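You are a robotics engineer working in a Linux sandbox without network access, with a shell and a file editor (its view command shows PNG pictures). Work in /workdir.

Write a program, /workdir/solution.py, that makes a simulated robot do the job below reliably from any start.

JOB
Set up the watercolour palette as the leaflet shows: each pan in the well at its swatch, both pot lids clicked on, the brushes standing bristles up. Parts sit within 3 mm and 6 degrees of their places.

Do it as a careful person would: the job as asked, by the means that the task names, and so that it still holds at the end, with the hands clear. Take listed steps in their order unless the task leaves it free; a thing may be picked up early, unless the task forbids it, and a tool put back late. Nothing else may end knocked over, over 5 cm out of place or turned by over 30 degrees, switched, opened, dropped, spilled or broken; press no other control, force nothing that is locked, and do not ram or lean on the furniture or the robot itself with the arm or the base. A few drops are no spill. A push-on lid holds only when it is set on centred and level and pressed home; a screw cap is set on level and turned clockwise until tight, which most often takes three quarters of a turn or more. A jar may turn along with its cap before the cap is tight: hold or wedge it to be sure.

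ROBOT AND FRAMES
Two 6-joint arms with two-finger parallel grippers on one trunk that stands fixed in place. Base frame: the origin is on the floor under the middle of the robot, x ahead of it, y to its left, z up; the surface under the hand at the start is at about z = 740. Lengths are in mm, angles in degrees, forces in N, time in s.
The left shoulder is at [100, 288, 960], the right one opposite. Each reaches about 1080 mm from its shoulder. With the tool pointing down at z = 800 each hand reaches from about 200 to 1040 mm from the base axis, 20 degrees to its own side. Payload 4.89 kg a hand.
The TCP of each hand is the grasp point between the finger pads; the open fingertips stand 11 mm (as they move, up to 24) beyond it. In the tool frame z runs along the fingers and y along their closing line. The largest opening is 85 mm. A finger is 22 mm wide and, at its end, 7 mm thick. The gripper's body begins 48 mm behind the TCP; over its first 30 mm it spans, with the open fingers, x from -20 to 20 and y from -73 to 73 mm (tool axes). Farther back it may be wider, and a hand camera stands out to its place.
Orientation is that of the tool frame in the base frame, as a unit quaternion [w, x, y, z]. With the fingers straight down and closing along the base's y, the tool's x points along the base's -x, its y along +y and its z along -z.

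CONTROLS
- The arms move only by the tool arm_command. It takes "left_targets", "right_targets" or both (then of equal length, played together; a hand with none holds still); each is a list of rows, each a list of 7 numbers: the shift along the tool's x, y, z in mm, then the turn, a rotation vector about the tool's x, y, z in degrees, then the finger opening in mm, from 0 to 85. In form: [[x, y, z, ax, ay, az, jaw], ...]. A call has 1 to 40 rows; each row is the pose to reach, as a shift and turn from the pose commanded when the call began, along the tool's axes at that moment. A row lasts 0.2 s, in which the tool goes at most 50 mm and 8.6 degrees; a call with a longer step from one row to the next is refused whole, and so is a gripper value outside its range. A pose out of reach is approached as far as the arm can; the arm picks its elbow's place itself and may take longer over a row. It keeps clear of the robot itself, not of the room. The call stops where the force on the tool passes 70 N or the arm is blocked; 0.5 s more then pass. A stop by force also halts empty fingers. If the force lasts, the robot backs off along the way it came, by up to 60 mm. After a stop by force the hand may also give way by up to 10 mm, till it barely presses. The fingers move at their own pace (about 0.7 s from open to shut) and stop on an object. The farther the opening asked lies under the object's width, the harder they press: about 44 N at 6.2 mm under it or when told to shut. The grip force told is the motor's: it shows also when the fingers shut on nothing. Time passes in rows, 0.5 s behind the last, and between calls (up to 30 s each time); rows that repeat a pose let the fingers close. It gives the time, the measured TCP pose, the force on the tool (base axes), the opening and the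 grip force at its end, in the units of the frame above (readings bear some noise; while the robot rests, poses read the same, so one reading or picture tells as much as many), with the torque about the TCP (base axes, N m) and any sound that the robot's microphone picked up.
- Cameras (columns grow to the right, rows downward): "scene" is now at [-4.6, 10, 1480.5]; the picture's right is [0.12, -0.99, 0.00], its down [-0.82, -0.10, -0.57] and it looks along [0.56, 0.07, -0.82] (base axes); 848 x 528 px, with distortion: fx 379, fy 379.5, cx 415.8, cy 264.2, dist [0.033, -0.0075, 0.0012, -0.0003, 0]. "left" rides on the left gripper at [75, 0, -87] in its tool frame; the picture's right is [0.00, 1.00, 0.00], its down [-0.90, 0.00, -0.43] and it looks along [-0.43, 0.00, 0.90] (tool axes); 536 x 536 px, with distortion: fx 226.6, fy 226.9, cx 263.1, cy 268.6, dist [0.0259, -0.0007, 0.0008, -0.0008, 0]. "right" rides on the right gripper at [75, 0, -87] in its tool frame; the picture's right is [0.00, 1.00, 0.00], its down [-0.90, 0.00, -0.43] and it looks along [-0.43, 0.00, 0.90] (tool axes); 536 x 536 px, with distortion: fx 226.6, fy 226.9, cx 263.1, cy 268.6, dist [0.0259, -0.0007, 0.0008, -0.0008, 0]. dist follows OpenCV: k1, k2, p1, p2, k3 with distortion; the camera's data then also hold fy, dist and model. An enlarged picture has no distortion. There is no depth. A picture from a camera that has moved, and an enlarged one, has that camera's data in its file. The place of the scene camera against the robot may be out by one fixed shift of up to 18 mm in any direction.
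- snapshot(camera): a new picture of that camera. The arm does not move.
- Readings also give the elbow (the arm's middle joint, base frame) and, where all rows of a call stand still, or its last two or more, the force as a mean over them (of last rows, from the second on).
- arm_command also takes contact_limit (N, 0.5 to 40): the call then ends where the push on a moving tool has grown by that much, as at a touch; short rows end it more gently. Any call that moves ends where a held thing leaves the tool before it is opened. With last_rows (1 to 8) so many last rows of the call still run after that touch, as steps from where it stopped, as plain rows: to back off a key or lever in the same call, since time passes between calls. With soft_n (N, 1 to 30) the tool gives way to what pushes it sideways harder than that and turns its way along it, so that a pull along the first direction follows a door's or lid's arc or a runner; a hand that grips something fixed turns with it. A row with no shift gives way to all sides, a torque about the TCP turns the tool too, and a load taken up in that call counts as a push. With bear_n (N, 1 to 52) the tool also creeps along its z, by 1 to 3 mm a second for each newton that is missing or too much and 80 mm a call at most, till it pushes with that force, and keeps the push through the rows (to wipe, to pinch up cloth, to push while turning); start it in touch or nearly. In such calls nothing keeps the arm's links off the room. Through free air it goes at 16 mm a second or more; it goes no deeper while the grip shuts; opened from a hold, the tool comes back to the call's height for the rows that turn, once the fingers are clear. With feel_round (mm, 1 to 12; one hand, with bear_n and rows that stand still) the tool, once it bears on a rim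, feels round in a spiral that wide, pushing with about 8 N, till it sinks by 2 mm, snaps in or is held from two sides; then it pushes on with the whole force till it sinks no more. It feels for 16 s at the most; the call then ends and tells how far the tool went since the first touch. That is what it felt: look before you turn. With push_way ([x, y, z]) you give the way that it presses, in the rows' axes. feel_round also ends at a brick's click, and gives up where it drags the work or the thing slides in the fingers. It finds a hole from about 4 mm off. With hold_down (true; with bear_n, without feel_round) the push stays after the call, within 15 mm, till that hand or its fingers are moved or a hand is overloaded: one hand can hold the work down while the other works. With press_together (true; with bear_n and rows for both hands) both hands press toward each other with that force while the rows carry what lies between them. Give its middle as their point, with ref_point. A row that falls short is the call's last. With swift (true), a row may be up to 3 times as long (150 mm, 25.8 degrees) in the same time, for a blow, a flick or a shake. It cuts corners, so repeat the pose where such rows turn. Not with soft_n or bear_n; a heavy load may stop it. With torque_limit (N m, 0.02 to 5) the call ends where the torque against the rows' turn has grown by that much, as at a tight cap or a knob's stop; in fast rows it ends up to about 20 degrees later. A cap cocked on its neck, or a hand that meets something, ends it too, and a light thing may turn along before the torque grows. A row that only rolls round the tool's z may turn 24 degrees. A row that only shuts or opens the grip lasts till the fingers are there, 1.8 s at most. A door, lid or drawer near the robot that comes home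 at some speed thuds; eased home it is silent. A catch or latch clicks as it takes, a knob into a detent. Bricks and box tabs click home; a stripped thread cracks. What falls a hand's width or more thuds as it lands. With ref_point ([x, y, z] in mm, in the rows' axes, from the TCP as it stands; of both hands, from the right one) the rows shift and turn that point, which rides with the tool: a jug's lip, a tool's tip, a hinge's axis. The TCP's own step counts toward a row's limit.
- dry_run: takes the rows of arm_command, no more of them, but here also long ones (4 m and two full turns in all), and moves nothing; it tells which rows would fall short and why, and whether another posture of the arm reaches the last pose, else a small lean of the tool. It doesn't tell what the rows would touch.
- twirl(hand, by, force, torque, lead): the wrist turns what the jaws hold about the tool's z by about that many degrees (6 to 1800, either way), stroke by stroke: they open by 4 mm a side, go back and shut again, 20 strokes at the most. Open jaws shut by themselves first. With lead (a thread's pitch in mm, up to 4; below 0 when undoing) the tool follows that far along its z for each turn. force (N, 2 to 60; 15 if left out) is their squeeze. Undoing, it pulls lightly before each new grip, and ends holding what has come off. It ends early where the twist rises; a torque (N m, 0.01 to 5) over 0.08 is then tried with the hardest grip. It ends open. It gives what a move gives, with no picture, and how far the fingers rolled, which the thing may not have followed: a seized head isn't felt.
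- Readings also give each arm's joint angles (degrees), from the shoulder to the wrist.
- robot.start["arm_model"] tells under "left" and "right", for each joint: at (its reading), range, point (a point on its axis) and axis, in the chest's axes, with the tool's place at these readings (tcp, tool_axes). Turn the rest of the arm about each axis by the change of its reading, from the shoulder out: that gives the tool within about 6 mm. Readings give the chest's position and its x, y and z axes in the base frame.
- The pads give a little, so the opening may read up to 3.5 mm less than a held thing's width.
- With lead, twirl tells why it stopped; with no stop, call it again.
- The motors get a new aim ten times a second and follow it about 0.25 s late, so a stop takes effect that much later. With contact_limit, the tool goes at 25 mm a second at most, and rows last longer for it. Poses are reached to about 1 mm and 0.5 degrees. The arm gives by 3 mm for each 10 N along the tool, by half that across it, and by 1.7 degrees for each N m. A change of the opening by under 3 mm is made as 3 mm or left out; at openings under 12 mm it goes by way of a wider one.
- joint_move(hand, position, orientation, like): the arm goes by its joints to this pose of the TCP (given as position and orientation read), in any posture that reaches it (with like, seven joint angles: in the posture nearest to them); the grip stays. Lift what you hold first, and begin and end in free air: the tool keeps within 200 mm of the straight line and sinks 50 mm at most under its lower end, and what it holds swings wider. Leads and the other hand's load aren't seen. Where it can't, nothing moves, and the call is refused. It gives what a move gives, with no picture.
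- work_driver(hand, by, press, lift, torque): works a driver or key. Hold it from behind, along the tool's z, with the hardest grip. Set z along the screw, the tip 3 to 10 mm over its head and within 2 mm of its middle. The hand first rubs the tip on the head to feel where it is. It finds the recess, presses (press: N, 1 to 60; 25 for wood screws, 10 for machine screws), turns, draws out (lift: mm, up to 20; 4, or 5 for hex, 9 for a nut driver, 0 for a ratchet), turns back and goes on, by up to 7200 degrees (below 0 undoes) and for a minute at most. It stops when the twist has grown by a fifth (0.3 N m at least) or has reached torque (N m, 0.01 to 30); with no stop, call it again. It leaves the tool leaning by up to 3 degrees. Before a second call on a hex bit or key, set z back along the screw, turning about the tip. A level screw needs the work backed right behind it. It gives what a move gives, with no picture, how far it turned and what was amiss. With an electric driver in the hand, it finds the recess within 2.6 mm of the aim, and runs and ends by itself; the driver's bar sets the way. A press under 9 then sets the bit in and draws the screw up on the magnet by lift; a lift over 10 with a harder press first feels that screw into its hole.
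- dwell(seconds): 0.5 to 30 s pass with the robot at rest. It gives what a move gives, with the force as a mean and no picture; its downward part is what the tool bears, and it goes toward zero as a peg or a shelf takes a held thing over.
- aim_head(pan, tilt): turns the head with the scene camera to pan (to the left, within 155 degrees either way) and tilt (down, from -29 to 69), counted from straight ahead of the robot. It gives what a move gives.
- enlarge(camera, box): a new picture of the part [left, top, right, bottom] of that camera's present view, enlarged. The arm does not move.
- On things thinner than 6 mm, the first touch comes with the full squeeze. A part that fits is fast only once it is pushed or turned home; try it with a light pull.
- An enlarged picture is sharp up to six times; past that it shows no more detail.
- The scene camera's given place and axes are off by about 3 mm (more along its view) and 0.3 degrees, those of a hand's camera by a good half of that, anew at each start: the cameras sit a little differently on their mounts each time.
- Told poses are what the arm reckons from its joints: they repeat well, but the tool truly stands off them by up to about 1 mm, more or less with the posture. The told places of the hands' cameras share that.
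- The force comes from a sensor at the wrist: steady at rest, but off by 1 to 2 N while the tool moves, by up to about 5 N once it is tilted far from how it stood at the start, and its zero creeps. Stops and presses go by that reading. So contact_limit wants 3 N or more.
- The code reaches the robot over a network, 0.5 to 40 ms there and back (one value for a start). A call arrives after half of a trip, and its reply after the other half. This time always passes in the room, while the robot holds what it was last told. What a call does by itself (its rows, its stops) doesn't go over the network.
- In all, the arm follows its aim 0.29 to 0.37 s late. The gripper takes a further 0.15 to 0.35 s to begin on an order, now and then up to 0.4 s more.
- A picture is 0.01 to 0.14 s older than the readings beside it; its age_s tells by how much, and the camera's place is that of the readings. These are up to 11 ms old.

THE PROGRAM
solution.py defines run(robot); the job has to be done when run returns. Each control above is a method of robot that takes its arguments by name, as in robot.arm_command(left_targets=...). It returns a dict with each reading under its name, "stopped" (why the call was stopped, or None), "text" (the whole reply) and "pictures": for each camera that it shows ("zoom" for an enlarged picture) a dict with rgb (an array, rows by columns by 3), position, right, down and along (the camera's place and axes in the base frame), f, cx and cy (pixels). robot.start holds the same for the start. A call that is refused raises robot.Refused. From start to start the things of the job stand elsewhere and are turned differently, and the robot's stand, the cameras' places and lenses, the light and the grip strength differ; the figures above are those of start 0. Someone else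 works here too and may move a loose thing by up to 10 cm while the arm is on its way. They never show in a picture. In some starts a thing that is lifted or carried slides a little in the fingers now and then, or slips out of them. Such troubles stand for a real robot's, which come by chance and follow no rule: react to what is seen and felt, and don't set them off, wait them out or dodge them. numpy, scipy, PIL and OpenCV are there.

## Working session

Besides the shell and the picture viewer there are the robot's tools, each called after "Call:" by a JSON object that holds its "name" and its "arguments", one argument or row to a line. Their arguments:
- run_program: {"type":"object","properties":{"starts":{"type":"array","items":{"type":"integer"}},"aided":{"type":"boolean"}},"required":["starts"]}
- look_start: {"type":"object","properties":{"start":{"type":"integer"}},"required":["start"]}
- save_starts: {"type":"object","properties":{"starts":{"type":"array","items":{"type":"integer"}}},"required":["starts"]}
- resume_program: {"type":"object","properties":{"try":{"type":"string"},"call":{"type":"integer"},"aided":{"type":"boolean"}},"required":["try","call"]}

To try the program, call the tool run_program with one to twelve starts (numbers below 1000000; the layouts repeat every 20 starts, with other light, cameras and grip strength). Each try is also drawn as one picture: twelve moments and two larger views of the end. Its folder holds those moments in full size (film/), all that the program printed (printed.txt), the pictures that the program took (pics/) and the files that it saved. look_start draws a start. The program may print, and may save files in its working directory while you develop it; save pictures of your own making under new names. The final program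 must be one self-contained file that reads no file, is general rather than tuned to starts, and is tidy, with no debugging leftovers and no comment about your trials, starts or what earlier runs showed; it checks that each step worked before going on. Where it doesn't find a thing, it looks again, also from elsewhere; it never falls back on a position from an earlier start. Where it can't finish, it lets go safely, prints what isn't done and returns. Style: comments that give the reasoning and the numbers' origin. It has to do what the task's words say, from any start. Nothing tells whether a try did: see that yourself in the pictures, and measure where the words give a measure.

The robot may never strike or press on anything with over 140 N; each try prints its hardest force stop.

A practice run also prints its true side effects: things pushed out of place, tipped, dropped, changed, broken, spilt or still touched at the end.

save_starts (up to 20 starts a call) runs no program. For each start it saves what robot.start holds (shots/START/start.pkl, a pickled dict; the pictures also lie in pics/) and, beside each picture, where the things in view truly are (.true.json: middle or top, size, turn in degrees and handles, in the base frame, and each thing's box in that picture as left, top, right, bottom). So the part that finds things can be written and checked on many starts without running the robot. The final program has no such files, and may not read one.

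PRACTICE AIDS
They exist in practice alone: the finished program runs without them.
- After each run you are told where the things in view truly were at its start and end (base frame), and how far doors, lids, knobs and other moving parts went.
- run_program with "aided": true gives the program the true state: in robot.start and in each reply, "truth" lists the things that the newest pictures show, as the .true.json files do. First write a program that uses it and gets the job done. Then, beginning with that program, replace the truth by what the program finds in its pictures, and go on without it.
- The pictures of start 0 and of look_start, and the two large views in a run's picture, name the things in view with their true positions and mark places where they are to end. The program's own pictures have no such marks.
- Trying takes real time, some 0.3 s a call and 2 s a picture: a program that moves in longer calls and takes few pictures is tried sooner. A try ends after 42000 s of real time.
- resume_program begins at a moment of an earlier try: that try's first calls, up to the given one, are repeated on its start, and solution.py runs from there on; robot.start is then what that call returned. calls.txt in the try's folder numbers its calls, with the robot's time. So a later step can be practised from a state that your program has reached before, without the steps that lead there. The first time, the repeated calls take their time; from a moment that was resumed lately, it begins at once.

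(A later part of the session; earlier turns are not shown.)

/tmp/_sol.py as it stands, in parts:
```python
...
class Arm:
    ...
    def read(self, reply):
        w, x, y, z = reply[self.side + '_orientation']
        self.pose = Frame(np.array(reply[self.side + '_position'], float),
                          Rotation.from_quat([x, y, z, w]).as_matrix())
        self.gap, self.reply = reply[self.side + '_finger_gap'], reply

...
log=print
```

```bash
cd /workdir && cat > dev/ins.py <<'EOF'
import glob,re,collections,sys
import numpy as np
st=collections.defaultdict(collections.Counter); rows=[]
for f in sorted(sum([glob.glob('runs/%s_start*/log.txt'%p) for p in sys.argv[1:]],[])):
    for blk in open(f).read().split('\n== ')[1:]:
        kind=re.match(r'(\D+) ',blk).group(1).split()[-1]
        for pick in blk.split('  gripped')[1:]:
            n=len(re.findall('lowered',pick))
            if n: st[kind][('F' if 'does not go into' in pick else n)]+=1
            if kind=='lid' and n:
                side=re.findall(r'plan (\w+)',blk)[-1]
                lo=re.findall(r'lowered \[(.*?)\] \[(.*?)\]',pick); he=re.findall(r'held .*\] \[(.*?)\]',pick); pa=re.findall(r'  palette \[.*?\] \[(.*?)\]',pick)
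                if n>1: rows.append((f.split('/')[1],blk[:9],side,[np.array(b.split(),float).round(1).tolist() for a,b in lo],he[0].split()[1],pa[0].split()[2]))
for k,v in st.items(): print(k,dict(v))
for r in rows: print(*r)
EOF
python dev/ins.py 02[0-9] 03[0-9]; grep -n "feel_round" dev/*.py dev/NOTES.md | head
```

```text
brush {1: 120, 2: 5, 'F': 1}
pan {1: 407, 2: 8}
dish {1: 31, 2: 2}
pot {1: 69}
lid {1: 43, 3: 6, 2: 20, 'F': 2}
021_start10 outer lid right [[-0.1, 0.4, 8.6], [-0.0, 0.3, 8.6], [-0.1, 0.0, 8.0]] 0.87 0.96
021_start11 outer lid left [[-0.1, -0.0, 7.2], [0.1, -0.5, 7.2], [0.0, -0.0, 7.6]] 0.57 0.92
021_start12 outer lid left [[0.6, 0.4, 8.4], [0.4, -0.1, 8.5], [-0.4, 0.0, 7.9]] 0.8 0.99
021_start13 inner lid left [[-0.4, 0.5, 8.7], [0.0, 0.6, 8.1]] 0.72 1.
021_start14 outer lid right [[0.6, 0.9, 9.0], [-0.0, 0.2, 2.2]] 0.83 0.81
021_start15 inner lid left [[-0.0, 0.7, 8.5], [0.3, 0.3, 2.4]] 0.75 1.
021_start15 outer lid right [[-0.3, 0.5, 8.5], [0.0, 0.3, 8.8]] 0.79 0.8
023_start11 outer lid left [[-0.1, -0.6, 8.4], [-0.1, -0.1, 8.8]] 0.59 0.92
023_start12 inner lid left [[0.1, 0.2, 8.7], [-0.0, 0.2, 8.8], [-0.1, 0.3, 2.3]] 0.73 1.
023_start12 outer lid right [[-0.1, -0.7, 8.5], [0.1, 0.1, 2.1]] 0.92 0.93
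023_start17 inner lid right [[-0.2, -0.5, 8.2], [-0.5, 0.5, 2.1]] 0.82 0.89
023_start18 inner lid left [[-0.1, -0.3, 8.3], [0.1, 0.1, 8.3]] 0.69 1.
023_start18 outer lid left [[0.1, 0.6, 8.6], [0.3, 1.0, 8.0]] 0.8 1.
023_start19 outer lid right [[-0.4, -0.4, 8.8], [-0.0, -0.1, 8.8]] 0.88 0.84
029_start16 inner lid left [[0.2, 0.3, 7.9], [-0.1, 0.1, 1.1]] 0.66 1.
029_start2 outer lid left [[0.3, -0.2, 8.3], [-0.1, 0.3, 8.0]] 0.78 1.
030_start10 inner lid right [[-0.1, 0.9, 8.4], [-0.4, -0.0, 8.7]] 0.82 0.95
030_start16 inner lid left [[0.1, 1.0, 8.1], [0.1, 1.0, 7.7], [0.1, 0.5, 7.8]] 0.68 1.
030_start6 outer lid right [[0.2, 0.6, 8.3], [0.9, -0.2, 2.0]] 0.86 0.93
033_start10 outer lid right [[-0.0, -0.0, 8.4], [-0.2, -0.0, 1.9]] 0.92 0.95
033_start19 outer lid right [[-0.2, -0.7, 8.8], [-0.5, -0.5, 8.4]] 0.86 0.98
033_start6 outer lid right [[-0.5, 0.4, 4.4], [0.0, 0.5, 7.7], [-0.0, 0.3, 8.0], [0.1, 0.6, 7.9]] 0.61 0.98
036_start41 inner lid right [[0.0, -0.1, 8.2], [-0.2, -0.3, 2.1]] 0.8 1.
036_start41 outer lid right [[-0.6, -0.6, 8.8], [0.0, 0.1, 8.6], [-0.3, -0.0, 2.0]] 0.83 0.92
036_start42 outer lid right [[-0.2, -0.2, 8.8], [0.1, 0.1, 2.2]] 0.88 0.82
036_start44 outer lid right [[-0.6, 0.7, 8.8], [-0.2, -0.2, 2.2]] 0.87 0.87
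036_start45 outer lid right [[0.0, 1.1, 7.8], [0.4, 0.5, 8.3], [-0.0, -0.4, 8.1], [-0.4, 0.2, 8.2]] 0.6 0.67
036_start47 inner lid left [[-0.1, 1.0, 8.5], [0.3, 0.0, 7.9]] 0.78 1.
```

Call:
{"name": "run_program", "arguments": {
  "starts": [50,51,52,53,54,55,56,57,58,59]
}}

```text
start 50: the program ran to its end; ended at 52 s after 60 calls; force stops 0; side effects: none; picture: runs/037_start50/film.png
truly, at the start (base frame, mm): wooden palette middle [590.0, 123.0, 751.0], turned -90.0 degrees; deep white pan middle [430.0, 499.0, 746.0], turned 103.0 degrees; deep silver pan middle [431.0, 171.0, 746.0], turned 115.0 degrees; deep gold pan middle [420.0, 323.0, 746.0], turned -61.0 degrees; deep copper pan middle [695.0, 347.0, 746.0], turned -156.0 degrees; deep bronze pan middle [412.0, 19.0, 746.0], turned -13.0 degrees; deep red pan middle [521.0, 380.0, 746.0], turned -75.0 degrees; deep pink pan middle [415.0, 246.0, 746.0], turned -13.0 degrees; deep purple pan middle [518.0, 310.0, 746.0], turned -90.0 degrees; deep blue pan middle [412.0, 80.0, 746.0], turned 23.0 degrees; deep teal pan middle [487.0, 451.0, 746.0], turned -103.0 degrees; deep green pan middle [415.0, 387.0, 746.0], turned 141.0 degrees; deep black pan middle [755.0, 441.0, 746.0], turned 95.0 degrees; steel water pot middle [603.0, -133.0, 757.0], turned -73.0 degrees; steel water pot middle [536.0, -93.0, 757.0], turned -66.0 degrees; mixing dish middle [380.0, -48.0, 748.0], turned 120.0 degrees
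truly, at the end (base frame, mm): wooden palette middle [590.0, 123.0, 751.0], turned -90.0 degrees; deep white pan middle [430.0, 499.0, 746.0], turned 103.0 degrees; deep silver pan middle [431.0, 171.0, 746.0], turned 115.0 degrees; deep gold pan middle [420.0, 323.0, 746.0], turned -61.0 degrees; deep copper pan middle [695.0, 347.0, 746.0], turned -156.0 degrees; deep bronze pan middle [412.0, 19.0, 746.0], turned -13.0 degrees; deep red pan middle [521.0, 380.0, 746.0], turned -75.0 degrees; deep pink pan middle [415.0, 246.0, 746.0], turned -13.0 degrees; deep purple pan middle [518.0, 310.0, 746.0], turned -90.0 degrees; deep blue pan middle [412.0, 80.0, 746.0], turned 23.0 degrees; deep teal pan middle [487.0, 451.0, 746.0], turned -103.0 degrees; deep green pan middle [415.0, 387.0, 746.0], turned 141.0 degrees; deep black pan middle [755.0, 441.0, 746.0], turned 95.0 degrees; steel water pot middle [603.0, -133.0, 757.0], turned -73.0 degrees; steel water pot middle [536.0, -93.0, 757.0], turned -66.0 degrees; mixing dish middle [380.0, -48.0, 748.0], turned 120.0 degrees
between parts: the palette is not where it was
between parts: the palette is not where it was
between parts: the palette is not where it was
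between parts: the palette is not where it was
between parts: the palette is not where it was
between parts: the palette is not where it was
Not done: white pan, silver pan, gold pan, copper pan, bronze pan, red pan, pink pan, purple pan, blue pan, teal pan, green pan, black pan, dish, inner pot, outer pot, inner lid, outer lid, red brush, blue brush.

start 51: the program ran to its end; ended at 1046 s after 740 calls; force stops 0; side effects: none; picture: runs/037_start51/film.png
truly, at the start (base frame, mm): wooden palette middle [759.0, 177.0, 751.0], turned 95.0 degrees; deep white pan middle [670.0, 454.0, 746.0], turned 145.0 degrees; deep silver pan middle [555.0, 161.0, 746.0], turned -68.0 degrees; deep gold pan middle [525.0, 419.0, 746.0], turned 126.0 degrees; deep copper pan middle [780.0, 376.0, 746.0], turned 4.0 degrees; deep bronze pan middle [625.0, 225.0, 746.0], turned -77.0 degrees; deep red pan middle [757.0, 485.0, 746.0], turned -92.0 degrees; deep pink pan middle [523.0, 252.0, 746.0], turned 116.0 degrees; deep purple pan middle [834.0, 381.0, 746.0], turned -73.0 degrees; deep blue pan middle [598.0, 89.0, 746.0], turned -108.0 degrees; deep teal pan middle [595.0, 357.0, 746.0], turned -71.0 degrees; deep green pan middle [594.0, 476.0, 746.0], turned 57.0 degrees; deep black pan middle [735.0, 429.0, 746.0], turned 4.0 degrees; steel water pot middle [908.0, -94.0, 757.0], turned 167.0 degrees; steel water pot middle [723.0, -80.0, 757.0], turned -122.0 degrees; mixing dish middle [792.0, -24.0, 748.0], turned 178.0 degrees
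truly, at the end (base frame, mm): wooden palette middle [759.0, 177.0, 751.0], turned 95.0 degrees; deep white pan middle [712.0, 50.0, 763.0], turned 97.0 degrees; deep silver pan middle [708.0, 98.0, 763.0], turned -128.0 degrees; deep gold pan middle [704.0, 146.0, 763.0], turned 43.0 degrees; deep copper pan middle [700.0, 194.0, 763.0], turned 27.0 degrees; deep bronze pan middle [765.0, 55.0, 763.0], turned -77.0 degrees; deep red pan middle [762.0, 103.0, 763.0], turned -93.0 degrees; deep pink pan middle [757.0, 151.0, 763.0], turned 69.0 degrees; deep purple pan middle [753.0, 199.0, 763.0], turned -145.0 degrees; deep blue pan middle [819.0, 60.0, 763.0], turned -95.0 degrees; deep teal pan middle [815.0, 108.0, 763.0], turned -130.0 degrees; deep green pan middle [811.0, 156.0, 763.0], turned 56.0 degrees; deep black pan middle [807.0, 204.0, 763.0], turned -56.0 degrees; steel water pot middle [695.0, 296.0, 774.0], turned -109.0 degrees; steel water pot middle [699.0, 245.0, 774.0], turned -159.0 degrees; mixing dish middle [792.0, 258.0, 765.0], turned -170.0 degrees
inner lid: it does not go into its place
inner lid: it does not go into its place
inner lid: it does not go into its place
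inner lid: it does not go into its place
outer lid: it does not go into its place
outer lid: the palette is not where it was
The palette is set up.

start 52: the program ran to its end; ended at 693 s after 533 calls; force stops 0; side effects: none; picture: runs/037_start52/film.png
truly, at the start (base frame, mm): wooden palette middle [667.0, 177.0, 751.0], turned -91.0 degrees; deep white pan middle [466.0, 365.0, 746.0], turned -22.0 degrees; deep silver pan middle [499.0, 300.0, 746.0], turned -93.0 degrees; deep gold pan middle [407.0, 326.0, 746.0], turned -101.0 degrees; deep copper pan middle [722.0, 405.0, 746.0], turned -90.0 degrees; deep bronze pan middle [518.0, 170.0, 746.0], turned 58.0 degrees; deep red pan middle [569.0, 432.0, 746.0], turned -87.0 degrees; deep pink pan middle [422.0, 222.0, 746.0], turned -176.0 degrees; deep purple pan middle [629.0, 385.0, 746.0], turned -120.0 degrees; deep blue pan middle [424.0, 105.0, 746.0], turned 69.0 degrees; deep teal pan middle [573.0, 362.0, 746.0], turned -87.0 degrees; deep green pan middle [431.0, 470.0, 746.0], turned -135.0 degrees; deep black pan middle [548.0, 519.0, 746.0], turned -32.0 degrees; steel water pot middle [697.0, -59.0, 757.0], turned 54.0 degrees; steel water pot middle [572.0, -22.0, 757.0], turned -105.0 degrees; mixing dish middle [412.0, -94.0, 748.0], turned -50.0 degrees
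truly, at the end (base frame, mm): wooden palette middle [667.0, 177.0, 751.0], turned -91.0 degrees; deep white pan middle [728.0, 297.0, 763.0], turned -22.0 degrees; deep silver pan middle [727.0, 250.0, 763.0], turned -59.0 degrees; deep gold pan middle [725.0, 201.0, 763.0], turned -41.0 degrees; deep copper pan middle [724.0, 154.0, 763.0], turned -30.0 degrees; deep bronze pan middle [674.0, 298.0, 763.0], turned 70.0 degrees; deep red pan middle [673.0, 251.0, 763.0], turned -52.0 degrees; deep pink pan middle [671.0, 202.0, 763.0], turned -116.0 degrees; deep purple pan middle [670.0, 155.0, 763.0], turned -84.0 degrees; deep blue pan middle [620.0, 299.0, 763.0], turned 93.0 degrees; deep teal pan middle [618.0, 251.0, 763.0], turned -111.0 degrees; deep green pan middle [617.0, 203.0, 763.0], turned -111.0 degrees; deep black pan middle [616.0, 156.0, 763.0], turned -138.0 degrees; steel water pot middle [719.0, 102.0, 774.0], turned 92.0 degrees; steel water pot middle [718.0, 51.0, 774.0], turned -117.0 degrees; mixing dish middle [625.0, 99.0, 765.0], turned -50.0 degrees
silver pan: the fingers did not close on it
The palette is set up.

start 53: the program ran to its end; ended at 643 s after 508 calls; force stops 0; side effects: none; picture: runs/037_start53/film.png
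truly, at the start (base frame, mm): wooden palette middle [740.0, 173.0, 751.0], turned -90.0 degrees; deep white pan middle [659.0, 494.0, 746.0], turned -57.0 degrees; deep silver pan middle [588.0, 243.0, 746.0], turned -135.0 degrees; deep gold pan middle [578.0, 393.0, 746.0], turned 42.0 degrees; deep copper pan middle [813.0, 391.0, 746.0], turned -87.0 degrees; deep bronze pan middle [600.0, 15.0, 746.0], turned -77.0 degrees; deep red pan middle [798.0, 489.0, 746.0], turned -149.0 degrees; deep pink pan middle [550.0, 307.0, 746.0], turned -28.0 degrees; deep purple pan middle [717.0, 388.0, 746.0], turned -19.0 degrees; deep blue pan middle [575.0, 178.0, 746.0], turned 110.0 degrees; deep teal pan middle [655.0, 383.0, 746.0], turned -118.0 degrees; deep green pan middle [557.0, 483.0, 746.0], turned 56.0 degrees; deep black pan middle [888.0, 494.0, 746.0], turned 68.0 degrees; steel water pot middle [842.0, -59.0, 757.0], turned 10.0 degrees; steel water pot middle [736.0, -16.0, 757.0], turned 3.0 degrees; mixing dish middle [508.0, -54.0, 748.0], turned 178.0 degrees
truly, at the end (base frame, mm): wooden palette middle [740.0, 173.0, 751.0], turned -90.0 degrees; deep white pan middle [798.0, 295.0, 763.0], turned -105.0 degrees; deep silver pan middle [799.0, 247.0, 763.0], turned -86.0 degrees; deep gold pan middle [798.0, 199.0, 763.0], turned 101.0 degrees; deep copper pan middle [798.0, 151.0, 763.0], turned -27.0 degrees; deep bronze pan middle [744.0, 295.0, 763.0], turned -53.0 degrees; deep red pan middle [745.0, 247.0, 763.0], turned 116.0 degrees; deep pink pan middle [744.0, 198.0, 763.0], turned 20.0 degrees; deep purple pan middle [744.0, 151.0, 763.0], turned 18.0 degrees; deep blue pan middle [690.0, 295.0, 763.0], turned 120.0 degrees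; deep teal pan middle [690.0, 247.0, 763.0], turned -82.0 degrees; deep green pan middle [690.0, 199.0, 763.0], turned -52.0 degrees; deep black pan middle [690.0, 151.0, 763.0], turned -41.0 degrees; steel water pot middle [794.0, 100.0, 774.0], turned -26.0 degrees; steel water pot middle [794.0, 49.0, 774.0], turned -10.0 degrees; mixing dish middle [700.0, 95.0, 765.0], turned 178.0 degrees
The palette is set up.

start 54: the program ran to its end; ended at 645 s after 512 calls; force stops 0; side effects: none; picture: runs/037_start54/film.png
truly, at the start (base frame, mm): wooden palette middle [744.0, 145.0, 751.0], turned -90.0 degrees; deep white pan middle [612.0, 456.0, 746.0], turned -92.0 degrees; deep silver pan middle [599.0, 194.0, 746.0], turned 44.0 degrees; deep gold pan middle [493.0, 371.0, 746.0], turned -13.0 degrees; deep copper pan middle [799.0, 333.0, 746.0], turned -90.0 degrees; deep bronze pan middle [544.0, 22.0, 746.0], turned 169.0 degrees; deep red pan middle [695.0, 415.0, 746.0], turned -88.0 degrees; deep pink pan middle [524.0, 237.0, 746.0], turned 162.0 degrees; deep purple pan middle [722.0, 359.0, 746.0], turned -101.0 degrees; deep blue pan middle [527.0, 93.0, 746.0], turned -169.0 degrees; deep teal pan middle [618.0, 278.0, 746.0], turned -150.0 degrees; deep green pan middle [655.0, 350.0, 746.0], turned -154.0 degrees; deep black pan middle [862.0, 418.0, 746.0], turned -88.0 degrees; steel water pot middle [775.0, -73.0, 757.0], turned 11.0 degrees; steel water pot middle [700.0, -87.0, 757.0], turned -166.0 degrees; mixing dish middle [613.0, -64.0, 748.0], turned -75.0 degrees
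truly, at the end (base frame, mm): wooden palette middle [744.0, 145.0, 751.0], turned -90.0 degrees; deep white pan middle [802.0, 268.0, 763.0], turned -152.0 degrees; deep silver pan middle [802.0, 220.0, 763.0], turned -16.0 degrees; deep gold pan middle [803.0, 172.0, 763.0], turned 47.0 degrees; deep copper pan middle [803.0, 124.0, 763.0], turned -102.0 degrees; deep bronze pan middle [747.0, 267.0, 763.0], turned -179.0 degrees; deep red pan middle [748.0, 219.0, 763.0], turned -52.0 degrees; deep pink pan middle [748.0, 172.0, 763.0], turned 114.0 degrees; deep purple pan middle [748.0, 123.0, 763.0], turned -162.0 degrees; deep blue pan middle [693.0, 267.0, 763.0], turned -157.0 degrees; deep teal pan middle [694.0, 219.0, 763.0], turned 162.0 degrees; deep green pan middle [694.0, 171.0, 763.0], turned 145.0 degrees; deep black pan middle [694.0, 123.0, 763.0], turned -52.0 degrees; steel water pot middle [799.0, 22.0, 774.0], turned 70.0 degrees; steel water pot middle [799.0, 72.0, 774.0], turned 145.0 degrees; mixing dish middle [705.0, 67.0, 765.0], turned -75.0 degrees
outer lid: the right arm was stopped: stopped in row 10 (right hand): the held thing left the tool; the commanded pose is now the measured one
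between parts: the right arm fell short
The palette is set up.

start 55: the program ran to its end; ended at 607 s after 506 calls; force stops 0; side effects: none; picture: runs/037_start55/film.png
truly, at the start (base frame, mm): wooden palette middle [577.0, 179.0, 751.0], turned -93.0 degrees; deep white pan middle [540.0, 550.0, 746.0], turned -117.0 degrees; deep silver pan middle [360.0, 267.0, 746.0], turned 171.0 degrees; deep gold pan middle [370.0, 402.0, 746.0], turned -41.0 degrees; deep copper pan middle [676.0, 387.0, 746.0], turned -93.0 degrees; deep bronze pan middle [407.0, 93.0, 746.0], turned 81.0 degrees; deep red pan middle [564.0, 484.0, 746.0], turned -66.0 degrees; deep pink pan middle [438.0, 228.0, 746.0], turned -162.0 degrees; deep purple pan middle [436.0, 305.0, 746.0], turned 96.0 degrees; deep blue pan middle [365.0, 150.0, 746.0], turned -149.0 degrees; deep teal pan middle [518.0, 387.0, 746.0], turned -78.0 degrees; deep green pan middle [396.0, 493.0, 746.0], turned 116.0 degrees; deep black pan middle [578.0, 423.0, 746.0], turned 57.0 degrees; steel water pot middle [666.0, -30.0, 757.0], turned 0.0 degrees; steel water pot middle [555.0, -48.0, 757.0], turned 103.0 degrees; mixing dish middle [409.0, -22.0, 748.0], turned 179.0 degrees
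truly, at the end (base frame, mm): wooden palette middle [577.0, 179.0, 751.0], turned -93.0 degrees; deep white pan middle [643.0, 298.0, 763.0], turned -177.0 degrees; deep silver pan middle [640.0, 250.0, 763.0], turned -117.0 degrees; deep gold pan middle [637.0, 201.0, 763.0], turned 8.0 degrees; deep copper pan middle [634.0, 153.0, 763.0], turned -33.0 degrees; deep bronze pan middle [589.0, 301.0, 763.0], turned 104.0 degrees; deep red pan middle [586.0, 253.0, 763.0], turned 175.0 degrees; deep pink pan middle [583.0, 204.0, 763.0], turned -103.0 degrees; deep purple pan middle [580.0, 157.0, 763.0], turned 145.0 degrees; deep blue pan middle [535.0, 303.0, 763.0], turned -125.0 degrees; deep teal pan middle [531.0, 256.0, 763.0], turned -42.0 degrees; deep green pan middle [529.0, 208.0, 763.0], turned 129.0 degrees; deep black pan middle [527.0, 160.0, 763.0], turned 93.0 degrees; steel water pot middle [627.0, 103.0, 774.0], turned 36.0 degrees; steel water pot middle [625.0, 52.0, 774.0], turned 139.0 degrees; mixing dish middle [533.0, 103.0, 765.0], turned 166.0 degrees
The palette is set up.

start 56: the program ran to its end; ended at 612 s after 490 calls; force stops 0; side effects: none; picture: runs/037_start56/film.png
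truly, at the start (base frame, mm): wooden palette middle [536.0, 122.0, 751.0], turned -96.0 degrees; deep white pan middle [502.0, 350.0, 746.0], turned 77.0 degrees; deep silver pan middle [402.0, 146.0, 746.0], turned -86.0 degrees; deep gold pan middle [336.0, 403.0, 746.0], turned 21.0 degrees; deep copper pan middle [568.0, 315.0, 746.0], turned 86.0 degrees; deep bronze pan middle [399.0, -17.0, 746.0], turned -91.0 degrees; deep red pan middle [429.0, 416.0, 746.0], turned -52.0 degrees; deep pink pan middle [344.0, 189.0, 746.0], turned 125.0 degrees; deep purple pan middle [566.0, 369.0, 746.0], turned -172.0 degrees; deep blue pan middle [312.0, 65.0, 746.0], turned -111.0 degrees; deep teal pan middle [396.0, 299.0, 746.0], turned 90.0 degrees; deep green pan middle [412.0, 539.0, 746.0], turned -159.0 degrees; deep black pan middle [660.0, 442.0, 746.0], turned -174.0 degrees; steel water pot middle [610.0, -83.0, 757.0], turned -76.0 degrees; steel water pot middle [528.0, -86.0, 757.0], turned -112.0 degrees; mixing dish middle [295.0, 289.0, 748.0], turned -55.0 degrees
truly, at the end (base frame, mm): wooden palette middle [536.0, 122.0, 751.0], turned -96.0 degrees; deep white pan middle [606.0, 238.0, 763.0], turned 64.0 degrees; deep silver pan middle [601.0, 190.0, 763.0], turned -135.0 degrees; deep gold pan middle [596.0, 142.0, 763.0], turned -28.0 degrees; deep copper pan middle [592.0, 95.0, 763.0], turned 99.0 degrees; deep bronze pan middle [552.0, 243.0, 763.0], turned -92.0 degrees; deep red pan middle [548.0, 196.0, 763.0], turned -136.0 degrees; deep pink pan middle [542.0, 148.0, 763.0], turned 76.0 degrees; deep purple pan middle [538.0, 100.0, 763.0], turned -137.0 degrees; deep blue pan middle [498.0, 248.0, 763.0], turned -87.0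 degrees; deep teal pan middle [494.0, 201.0, 763.0], turned 138.0 degrees; deep green pan middle [489.0, 153.0, 763.0], turned 165.0 degrees; deep black pan middle [484.0, 105.0, 763.0], turned 53.0 degrees; steel water pot middle [582.0, 44.0, 774.0], turned -76.0 degrees; steel water pot middle [578.0, -7.0, 774.0], turned -76.0 degrees; mixing dish middle [489.0, 49.0, 765.0], turned -104.0 degrees
The palette is set up.

start 57: the program ran to its end; ended at 628 s after 500 calls; force stops 0; side effects: none; picture: runs/037_start57/film.png
truly, at the start (base frame, mm): wooden palette middle [643.0, 103.0, 751.0], turned -94.0 degrees; deep white pan middle [502.0, 405.0, 746.0], turned -73.0 degrees; deep silver pan middle [506.0, 149.0, 746.0], turned 38.0 degrees; deep gold pan middle [435.0, 326.0, 746.0], turned 67.0 degrees; deep copper pan middle [729.0, 331.0, 746.0], turned -61.0 degrees; deep bronze pan middle [469.0, 3.0, 746.0], turned 49.0 degrees; deep red pan middle [587.0, 422.0, 746.0], turned -179.0 degrees; deep pink pan middle [488.0, 210.0, 746.0], turned 17.0 degrees; deep purple pan middle [635.0, 296.0, 746.0], turned -85.0 degrees; deep blue pan middle [437.0, 143.0, 746.0], turned 87.0 degrees; deep teal pan middle [499.0, 300.0, 746.0], turned -89.0 degrees; deep green pan middle [418.0, 426.0, 746.0], turned 23.0 degrees; deep black pan middle [761.0, 429.0, 746.0], turned -173.0 degrees; steel water pot middle [737.0, -96.0, 757.0], turned -113.0 degrees; steel water pot middle [610.0, -93.0, 757.0], turned -86.0 degrees; mixing dish middle [498.0, -210.0, 748.0], turned 171.0 degrees
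truly, at the end (base frame, mm): wooden palette middle [643.0, 103.0, 751.0], turned -94.0 degrees; deep white pan middle [710.0, 221.0, 763.0], turned -109.0 degrees; deep silver pan middle [706.0, 173.0, 763.0], turned -9.0 degrees; deep gold pan middle [703.0, 125.0, 763.0], turned -6.0 degrees; deep copper pan middle [699.0, 77.0, 763.0], turned -134.0 degrees; deep bronze pan middle [657.0, 225.0, 763.0], turned 72.0 degrees; deep red pan middle [653.0, 177.0, 763.0], turned 50.0 degrees; deep pink pan middle [649.0, 130.0, 763.0], turned 76.0 degrees; deep purple pan middle [645.0, 81.0, 763.0], turned -108.0 degrees; deep blue pan middle [603.0, 229.0, 763.0], turned 101.0 degrees; deep teal pan middle [599.0, 181.0, 763.0], turned -41.0 degrees; deep green pan middle [594.0, 133.0, 763.0], turned -60.0 degrees; deep black pan middle [591.0, 85.0, 763.0], turned 79.0 degrees; steel water pot middle [687.0, -24.0, 774.0], turned -52.0 degrees; steel water pot middle [691.0, 27.0, 774.0], turned -86.0 degrees; mixing dish middle [597.0, 28.0, 765.0], turned -117.0 degrees
The palette is set up.

start 58: the program ran to its end; ended at 588 s after 487 calls; force stops 0; side effects: none; picture: runs/037_start58/film.png
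truly, at the start (base frame, mm): wooden palette middle [599.0, 116.0, 751.0], turned -90.0 degrees; deep white pan middle [483.0, 438.0, 746.0], turned -76.0 degrees; deep silver pan middle [452.0, 169.0, 746.0], turned 33.0 degrees; deep gold pan middle [436.0, 250.0, 746.0], turned 148.0 degrees; deep copper pan middle [679.0, 326.0, 746.0], turned 135.0 degrees; deep bronze pan middle [450.0, -40.0, 746.0], turned -42.0 degrees; deep red pan middle [544.0, 394.0, 746.0], turned -88.0 degrees; deep pink pan middle [353.0, 199.0, 746.0], turned 153.0 degrees; deep purple pan middle [616.0, 316.0, 746.0], turned 37.0 degrees; deep blue pan middle [428.0, 24.0, 746.0], turned -168.0 degrees; deep teal pan middle [536.0, 316.0, 746.0], turned 54.0 degrees; deep green pan middle [414.0, 345.0, 746.0], turned -141.0 degrees; deep black pan middle [605.0, 436.0, 746.0], turned -59.0 degrees; steel water pot middle [684.0, -99.0, 757.0], turned -179.0 degrees; steel water pot middle [561.0, -124.0, 757.0], turned -116.0 degrees; mixing dish middle [724.0, -211.0, 748.0], turned -66.0 degrees
truly, at the end (base frame, mm): wooden palette middle [599.0, 116.0, 751.0], turned -90.0 degrees; deep white pan middle [657.0, 238.0, 763.0], turned -124.0 degrees; deep silver pan middle [657.0, 190.0, 763.0], turned -27.0 degrees; deep gold pan middle [657.0, 141.0, 763.0], turned 76.0 degrees; deep copper pan middle [658.0, 94.0, 763.0], turned 63.0 degrees; deep bronze pan middle [603.0, 237.0, 763.0], turned -19.0 degrees; deep red pan middle [603.0, 190.0, 763.0], turned -173.0 degrees; deep pink pan middle [604.0, 142.0, 763.0], turned 117.0 degrees; deep purple pan middle [604.0, 94.0, 763.0], turned -12.0 degrees; deep blue pan middle [549.0, 237.0, 763.0], turned -145.0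 degrees; deep teal pan middle [549.0, 190.0, 763.0], turned 5.0 degrees; deep green pan middle [549.0, 141.0, 763.0], turned 159.0 degrees; deep black pan middle [549.0, 94.0, 763.0], turned -48.0 degrees; steel water pot middle [653.0, 42.0, 774.0], turned -131.0 degrees; steel water pot middle [653.0, -8.0, 774.0], turned -79.0 degrees; mixing dish middle [560.0, 38.0, 765.0], turned -66.0 degrees
The palette is set up.

start 59: the program ran to its end; ended at 809 s after 611 calls; force stops 0; side effects: none; picture: runs/037_start59/film.png
truly, at the start (base frame, mm): wooden palette middle [658.0, 158.0, 751.0], turned -86.0 degrees; deep white pan middle [557.0, 462.0, 746.0], turned -70.0 degrees; deep silver pan middle [426.0, 152.0, 746.0], turned 19.0 degrees; deep gold pan middle [508.0, 267.0, 746.0], turned 18.0 degrees; deep copper pan middle [706.0, 390.0, 746.0], turned 165.0 degrees; deep bronze pan middle [517.0, 98.0, 746.0], turned 109.0 degrees; deep red pan middle [563.0, 561.0, 746.0], turned -51.0 degrees; deep pink pan middle [451.0, 281.0, 746.0], turned -83.0 degrees; deep purple pan middle [633.0, 423.0, 746.0], turned -111.0 degrees; deep blue pan middle [485.0, 192.0, 746.0], turned 155.0 degrees; deep teal pan middle [479.0, 337.0, 746.0], turned -83.0 degrees; deep green pan middle [432.0, 504.0, 746.0], turned 115.0 degrees; deep black pan middle [687.0, 488.0, 746.0], turned 11.0 degrees; steel water pot middle [676.0, -46.0, 757.0], turned -79.0 degrees; steel water pot middle [616.0, -34.0, 757.0], turned -94.0 degrees; mixing dish middle [567.0, -181.0, 748.0], turned -86.0 degrees
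truly, at the end (base frame, mm): wooden palette middle [658.0, 158.0, 751.0], turned -86.0 degrees; deep white pan middle [706.0, 284.0, 763.0], turned -106.0 degrees; deep silver pan middle [710.0, 236.0, 763.0], turned -30.0 degrees; deep gold pan middle [714.0, 188.0, 763.0], turned -54.0 degrees; deep copper pan middle [717.0, 140.0, 763.0], turned 81.0 degrees; deep bronze pan middle [653.0, 280.0, 763.0], turned 133.0 degrees; deep red pan middle [656.0, 232.0, 763.0], turned -51.0 degrees; deep pink pan middle [659.0, 184.0, 763.0], turned -155.0 degrees; deep purple pan middle [663.0, 137.0, 763.0], turned -171.0 degrees; deep blue pan middle [598.0, 276.0, 763.0], turned 168.0 degrees; deep teal pan middle [602.0, 228.0, 763.0], turned -144.0 degrees; deep green pan middle [607.0, 180.0, 763.0], turned 31.0 degrees; deep black pan middle [610.0, 132.0, 763.0], turned -84.0 degrees; steel water pot middle [717.0, 90.0, 774.0], turned -102.0 degrees; steel water pot middle [721.0, 38.0, 774.0], turned -94.0 degrees; mixing dish middle [624.0, 77.0, 765.0], turned -111.0 degrees
outer lid: it does not go into its place
outer lid: it does not go into its place
The palette is set up.
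```

```bash
cd /workdir; cut -c1-170 runs/037_start50/log.txt | head -24; ls runs/037_start50/pics | grep png | head -16; cat dev/vlib.py | head -20
```

```text
survey palette [602.88 112.95 758.53] -90.1 1.0 leaflet [779.84  69.83 740.  ] block [ 429.8  -145.57  767.  ] 0.56
  route 3 z 1150 925 least 23.9 ends 23.9
  palette [588.29 137.9  760.17] [ -90.11    0.28    0.29 1020.  ]
TROUBLE the palette is not where it was
  route 3 z 925 1150 least 23.8 ends 23.8
survey palette [602.93 112.95 758.47] -90.1 1.0 leaflet [780.07  68.06 740.  ] block [ 429.8  -145.59  767.  ] 0.58
  route 3 z 1150 925 least 23.8 ends 23.8
  palette [587.98 138.36 760.09] [ -90.12    0.19    0.29 1022.  ]
TROUBLE the palette is not where it was
  route 3 z 925 1150 least 23.8 ends 23.8
survey palette [602.92 112.97 758.47] -90.1 1.0 leaflet [780.07  68.1  740.  ] block [ 429.79 -145.6   767.  ] 0.58
  route 3 z 1150 925 least 23.8 ends 23.8
  palette [588.09 123.66 760.06] [ -90.12    0.07    1.   1032.  ]
  route 3 z 925 925 least 117.2 ends 117.2
  palette [587.74 136.86 760.55] [ -90.02    0.1     0.27 1077.  ]
TROUBLE the palette is not where it was
  route 3 z 925 1150 least 23.8 ends 23.8
survey palette [602.93 112.9  758.47] -90.1 1.0 leaflet [780.07  68.01 740.  ] block [ 429.8 -145.6  767. ] 0.59
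  route 3 z 1150 925 least 23.9 ends 23.9
  palette [587.99 123.41 759.92] [ -90.11    0.08    1.   1028.  ]
  route 3 z 925 925 least 117.3 ends 117.3
  palette [587.38 136.77 760.55] [ -90.1     0.16    0.27 1078.  ]
TROUBLE the palette is not where it was
  route 3 z 925 1150 least 23.8 ends 23.8
000_left.png
000_right.png
000_scene.png
003_scene.png
004_zoom.png
005_zoom.png
006_zoom.png
007_zoom.png
008_zoom.png
010_zoom.png
013_scene.png
014_zoom.png
015_zoom.png
016_zoom.png
017_zoom.png
018_zoom.png
import numpy as np, cv2, json
from PIL import Image
class Cam:
    def __init__(s, d):
        s.p = np.array(d['position'], float)
        R = np.array([d['right'], d['down'], d['along']], float).T
        u, _, vt = np.linalg.svd(R); s.R = u @ vt
        s.fx = d['f']; s.fy = d.get('fy', d['f']); s.cx = d['cx']; s.cy = d['cy']
        s.dist = np.array(d.get('dist', [0]*5), float); s.rgb = d.get('rgb')
    def proj(s, P):
        q = (np.asarray(P, float) - s.p) @ s.R
        x, y = q[...,0]/q[...,2], q[...,1]/q[...,2]
        k1,k2,p1,p2,k3 = s.dist; r2 = x*x+y*y; g = 1+r2*(k1+r2*(k2+r2*k3))
        xd = x*g+2*p1*x*y+p2*(r2+2*x*x); yd = y*g+p1*(r2+2*y*y)+2*p2*x*y
        return np.stack([s.fx*xd+s.cx, s.fy*yd+s.cy], -1)
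    def ray(s, uv):
        uv = np.asarray(uv, float).reshape(-1,1,2)
        K = np.array([[s.fx,0,s.cx],[0,s.fy,s.cy],[0,0,1]])
        n = cv2.undistortPoints(uv, K, s.dist).reshape(-1,2)
        return np.c_[n, np.ones(len(n))] @ s.R.T
```

```bash
cd /workdir && wc -l src/*.py && cat dev/build.sh && cat src/a_head.py
```

```text
   82 src/a_head.py
  457 src/b_view.py
  403 src/c_find.py
  258 src/d_arm.py
  766 src/e_job.py
 1966 total
#!/bin/bash
# dev build: keeps the #DEV lines and adds the log function; "final" strips them
cd /workdir
if [ "$1" = final ]; then cat src/*.py | grep -v '#DEV' > solution.py
else cat src/*.py dev/devhead.py $1 > solution.py; fi
python -m py_compile solution.py
"""Set up the watercolour palette as its leaflet shows.

The scene camera finds the things; the hand cameras measure them.  A part is
placed by measuring it in the fingers and the palette in the same camera, so
that the camera's own errors cancel, and is then lowered until it is felt.
Lengths are in mm, angles in degrees and forces in N, in the base frame.
"""
from contextlib import suppress
from dataclasses import dataclass, field
from itertools import pairwise, product

import cv2
import numpy as np
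from scipy.ndimage import gaussian_filter1d, maximum_filter
from scipy.optimize import least_squares, linear_sum_assignment
from scipy.spatial.transform import Rotation

TABLE = 740.0
REACH = 1040.0      # how far ahead the hands get
UP = np.array([0.0, 0.0, 1.0])


# ---------------------------------------------------------------- the parts
# All sizes were measured in enlarged pictures, scaled by the palette's length.

@dataclass(frozen=True)
class Kind:
    """A round part; its frame lies in the middle of its foot, z up."""
    radius: float
    height: float
    inner: float        # radius of the second edge on its top
    chamfer: float      # how far the outer edge lies under the top
    bevel: float        # how far the wall ends over the foot
    grip: float         # height of the fingertips over its foot when held
    depth: float        # how far it sinks into its well, or over its pot
    plain: float = 0.8  # the share of its outline that shows when a fit is beyond doubt


PAN = Kind(16.5, 12.0, 15.2, 0.0, 1.5, 5.5, 4.5)
DISH = Kind(22.0, 16.0, 19.5, 0.0, 1.5, 7.0, 4.5)
POT = Kind(18.0, 34.0, 16.4, 0.0, 1.5, 14.0, 4.5)
LID = Kind(20.5, 11.1, 19.5, 1.1, 0.0, 2.5, 9.0)
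BRUSH = Kind(5.0, 130.0, 0.0, 0.0, 2.3, 57.0, 18.0, 0.5)     # gloss blurs its edges
BRUSH_LEAN = 5.0    # as far as its hole lets a brush lean; tipped that far, it stays so
# A brush's handle as radii and heights, up to the ferrule.
HANDLE = [(3.8, 2.3), (4.3, 48.0), (5.0, 66.0), (4.4, 86.0)]
# How high both ends of a fallen brush's handle may lie: on the table, the wood, pans or pots.
BRUSH_RESTS = [(0, 0), (22, 22), (30, 30), (0, 14), (0, 28),
               (28, 8), (40, 20), (24, 38), (42, 28), (30, 52)]


@dataclass(frozen=True)
class Seat:
    """Where a part's foot belongs, in the palette's frame."""
    name: str
    kind: Kind
    place: tuple


# The palette's frame lies in the middle of its top, x along its length.
PALETTE = np.array([300.0, 172.0, 22.0])
PAINTS = 'white silver gold copper bronze red pink purple blue teal green black'.split()
PANS = [Seat(paint + ' pan', PAN, (-122.0 + 48 * (i % 4), 58.0 - 54 * (i // 4), -4.5))
        for i, paint in enumerate(PAINTS)]
DISHES = [Seat('dish', DISH, (78.0, -40.0, -4.5))]
POTS = [Seat('inner pot', POT, (73.0, 54.0, -4.5)), Seat('outer pot', POT, (124.0, 54.0, -4.5))]
LIDS = [Seat('inner lid', LID, (73.0, 54.0, 20.5)), Seat('outer lid', LID, (124.0, 54.0, 20.5))]
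BRUSHES = [Seat('red brush', BRUSH, (132.0, -8.0, -18.0)),
           Seat('blue brush', BRUSH, (132.0, -60.0, -18.0))]
SEATS = PANS + DISHES + POTS + LIDS + BRUSHES      # in the leaflet's order
POT_OF, LID_OF = dict(zip(LIDS, POTS)), dict(zip(POTS, LIDS))
SWATCH = np.array([-12.0, -24.0])   # from a pan's well to its swatch
PLAY = 0.5          # a well's radius exceeds its part's by this
BLOCK = np.array([110.0, 50.0, 27.0])
BLOCK_FEET = [(-28.0, 0.0, -20.0), (28.0, 0.0, -20.0)]      # where the brushes stand in it
LEAFLET = np.array([420.0, 150.0, 260.0])   # width, set-back and height of its top edge

# Tones (see `tone`) less the table's, so that the light and the camera's cast drop out.
WHITE = np.array([0.28, 0.25, 0.01])
BLACK = np.array([-0.85, 0.19, 0.0])
STEEL = np.array([-0.48, 0.17, 0.0])
BRIGHTER = np.array([1.0, 0.0, 0.0])
```

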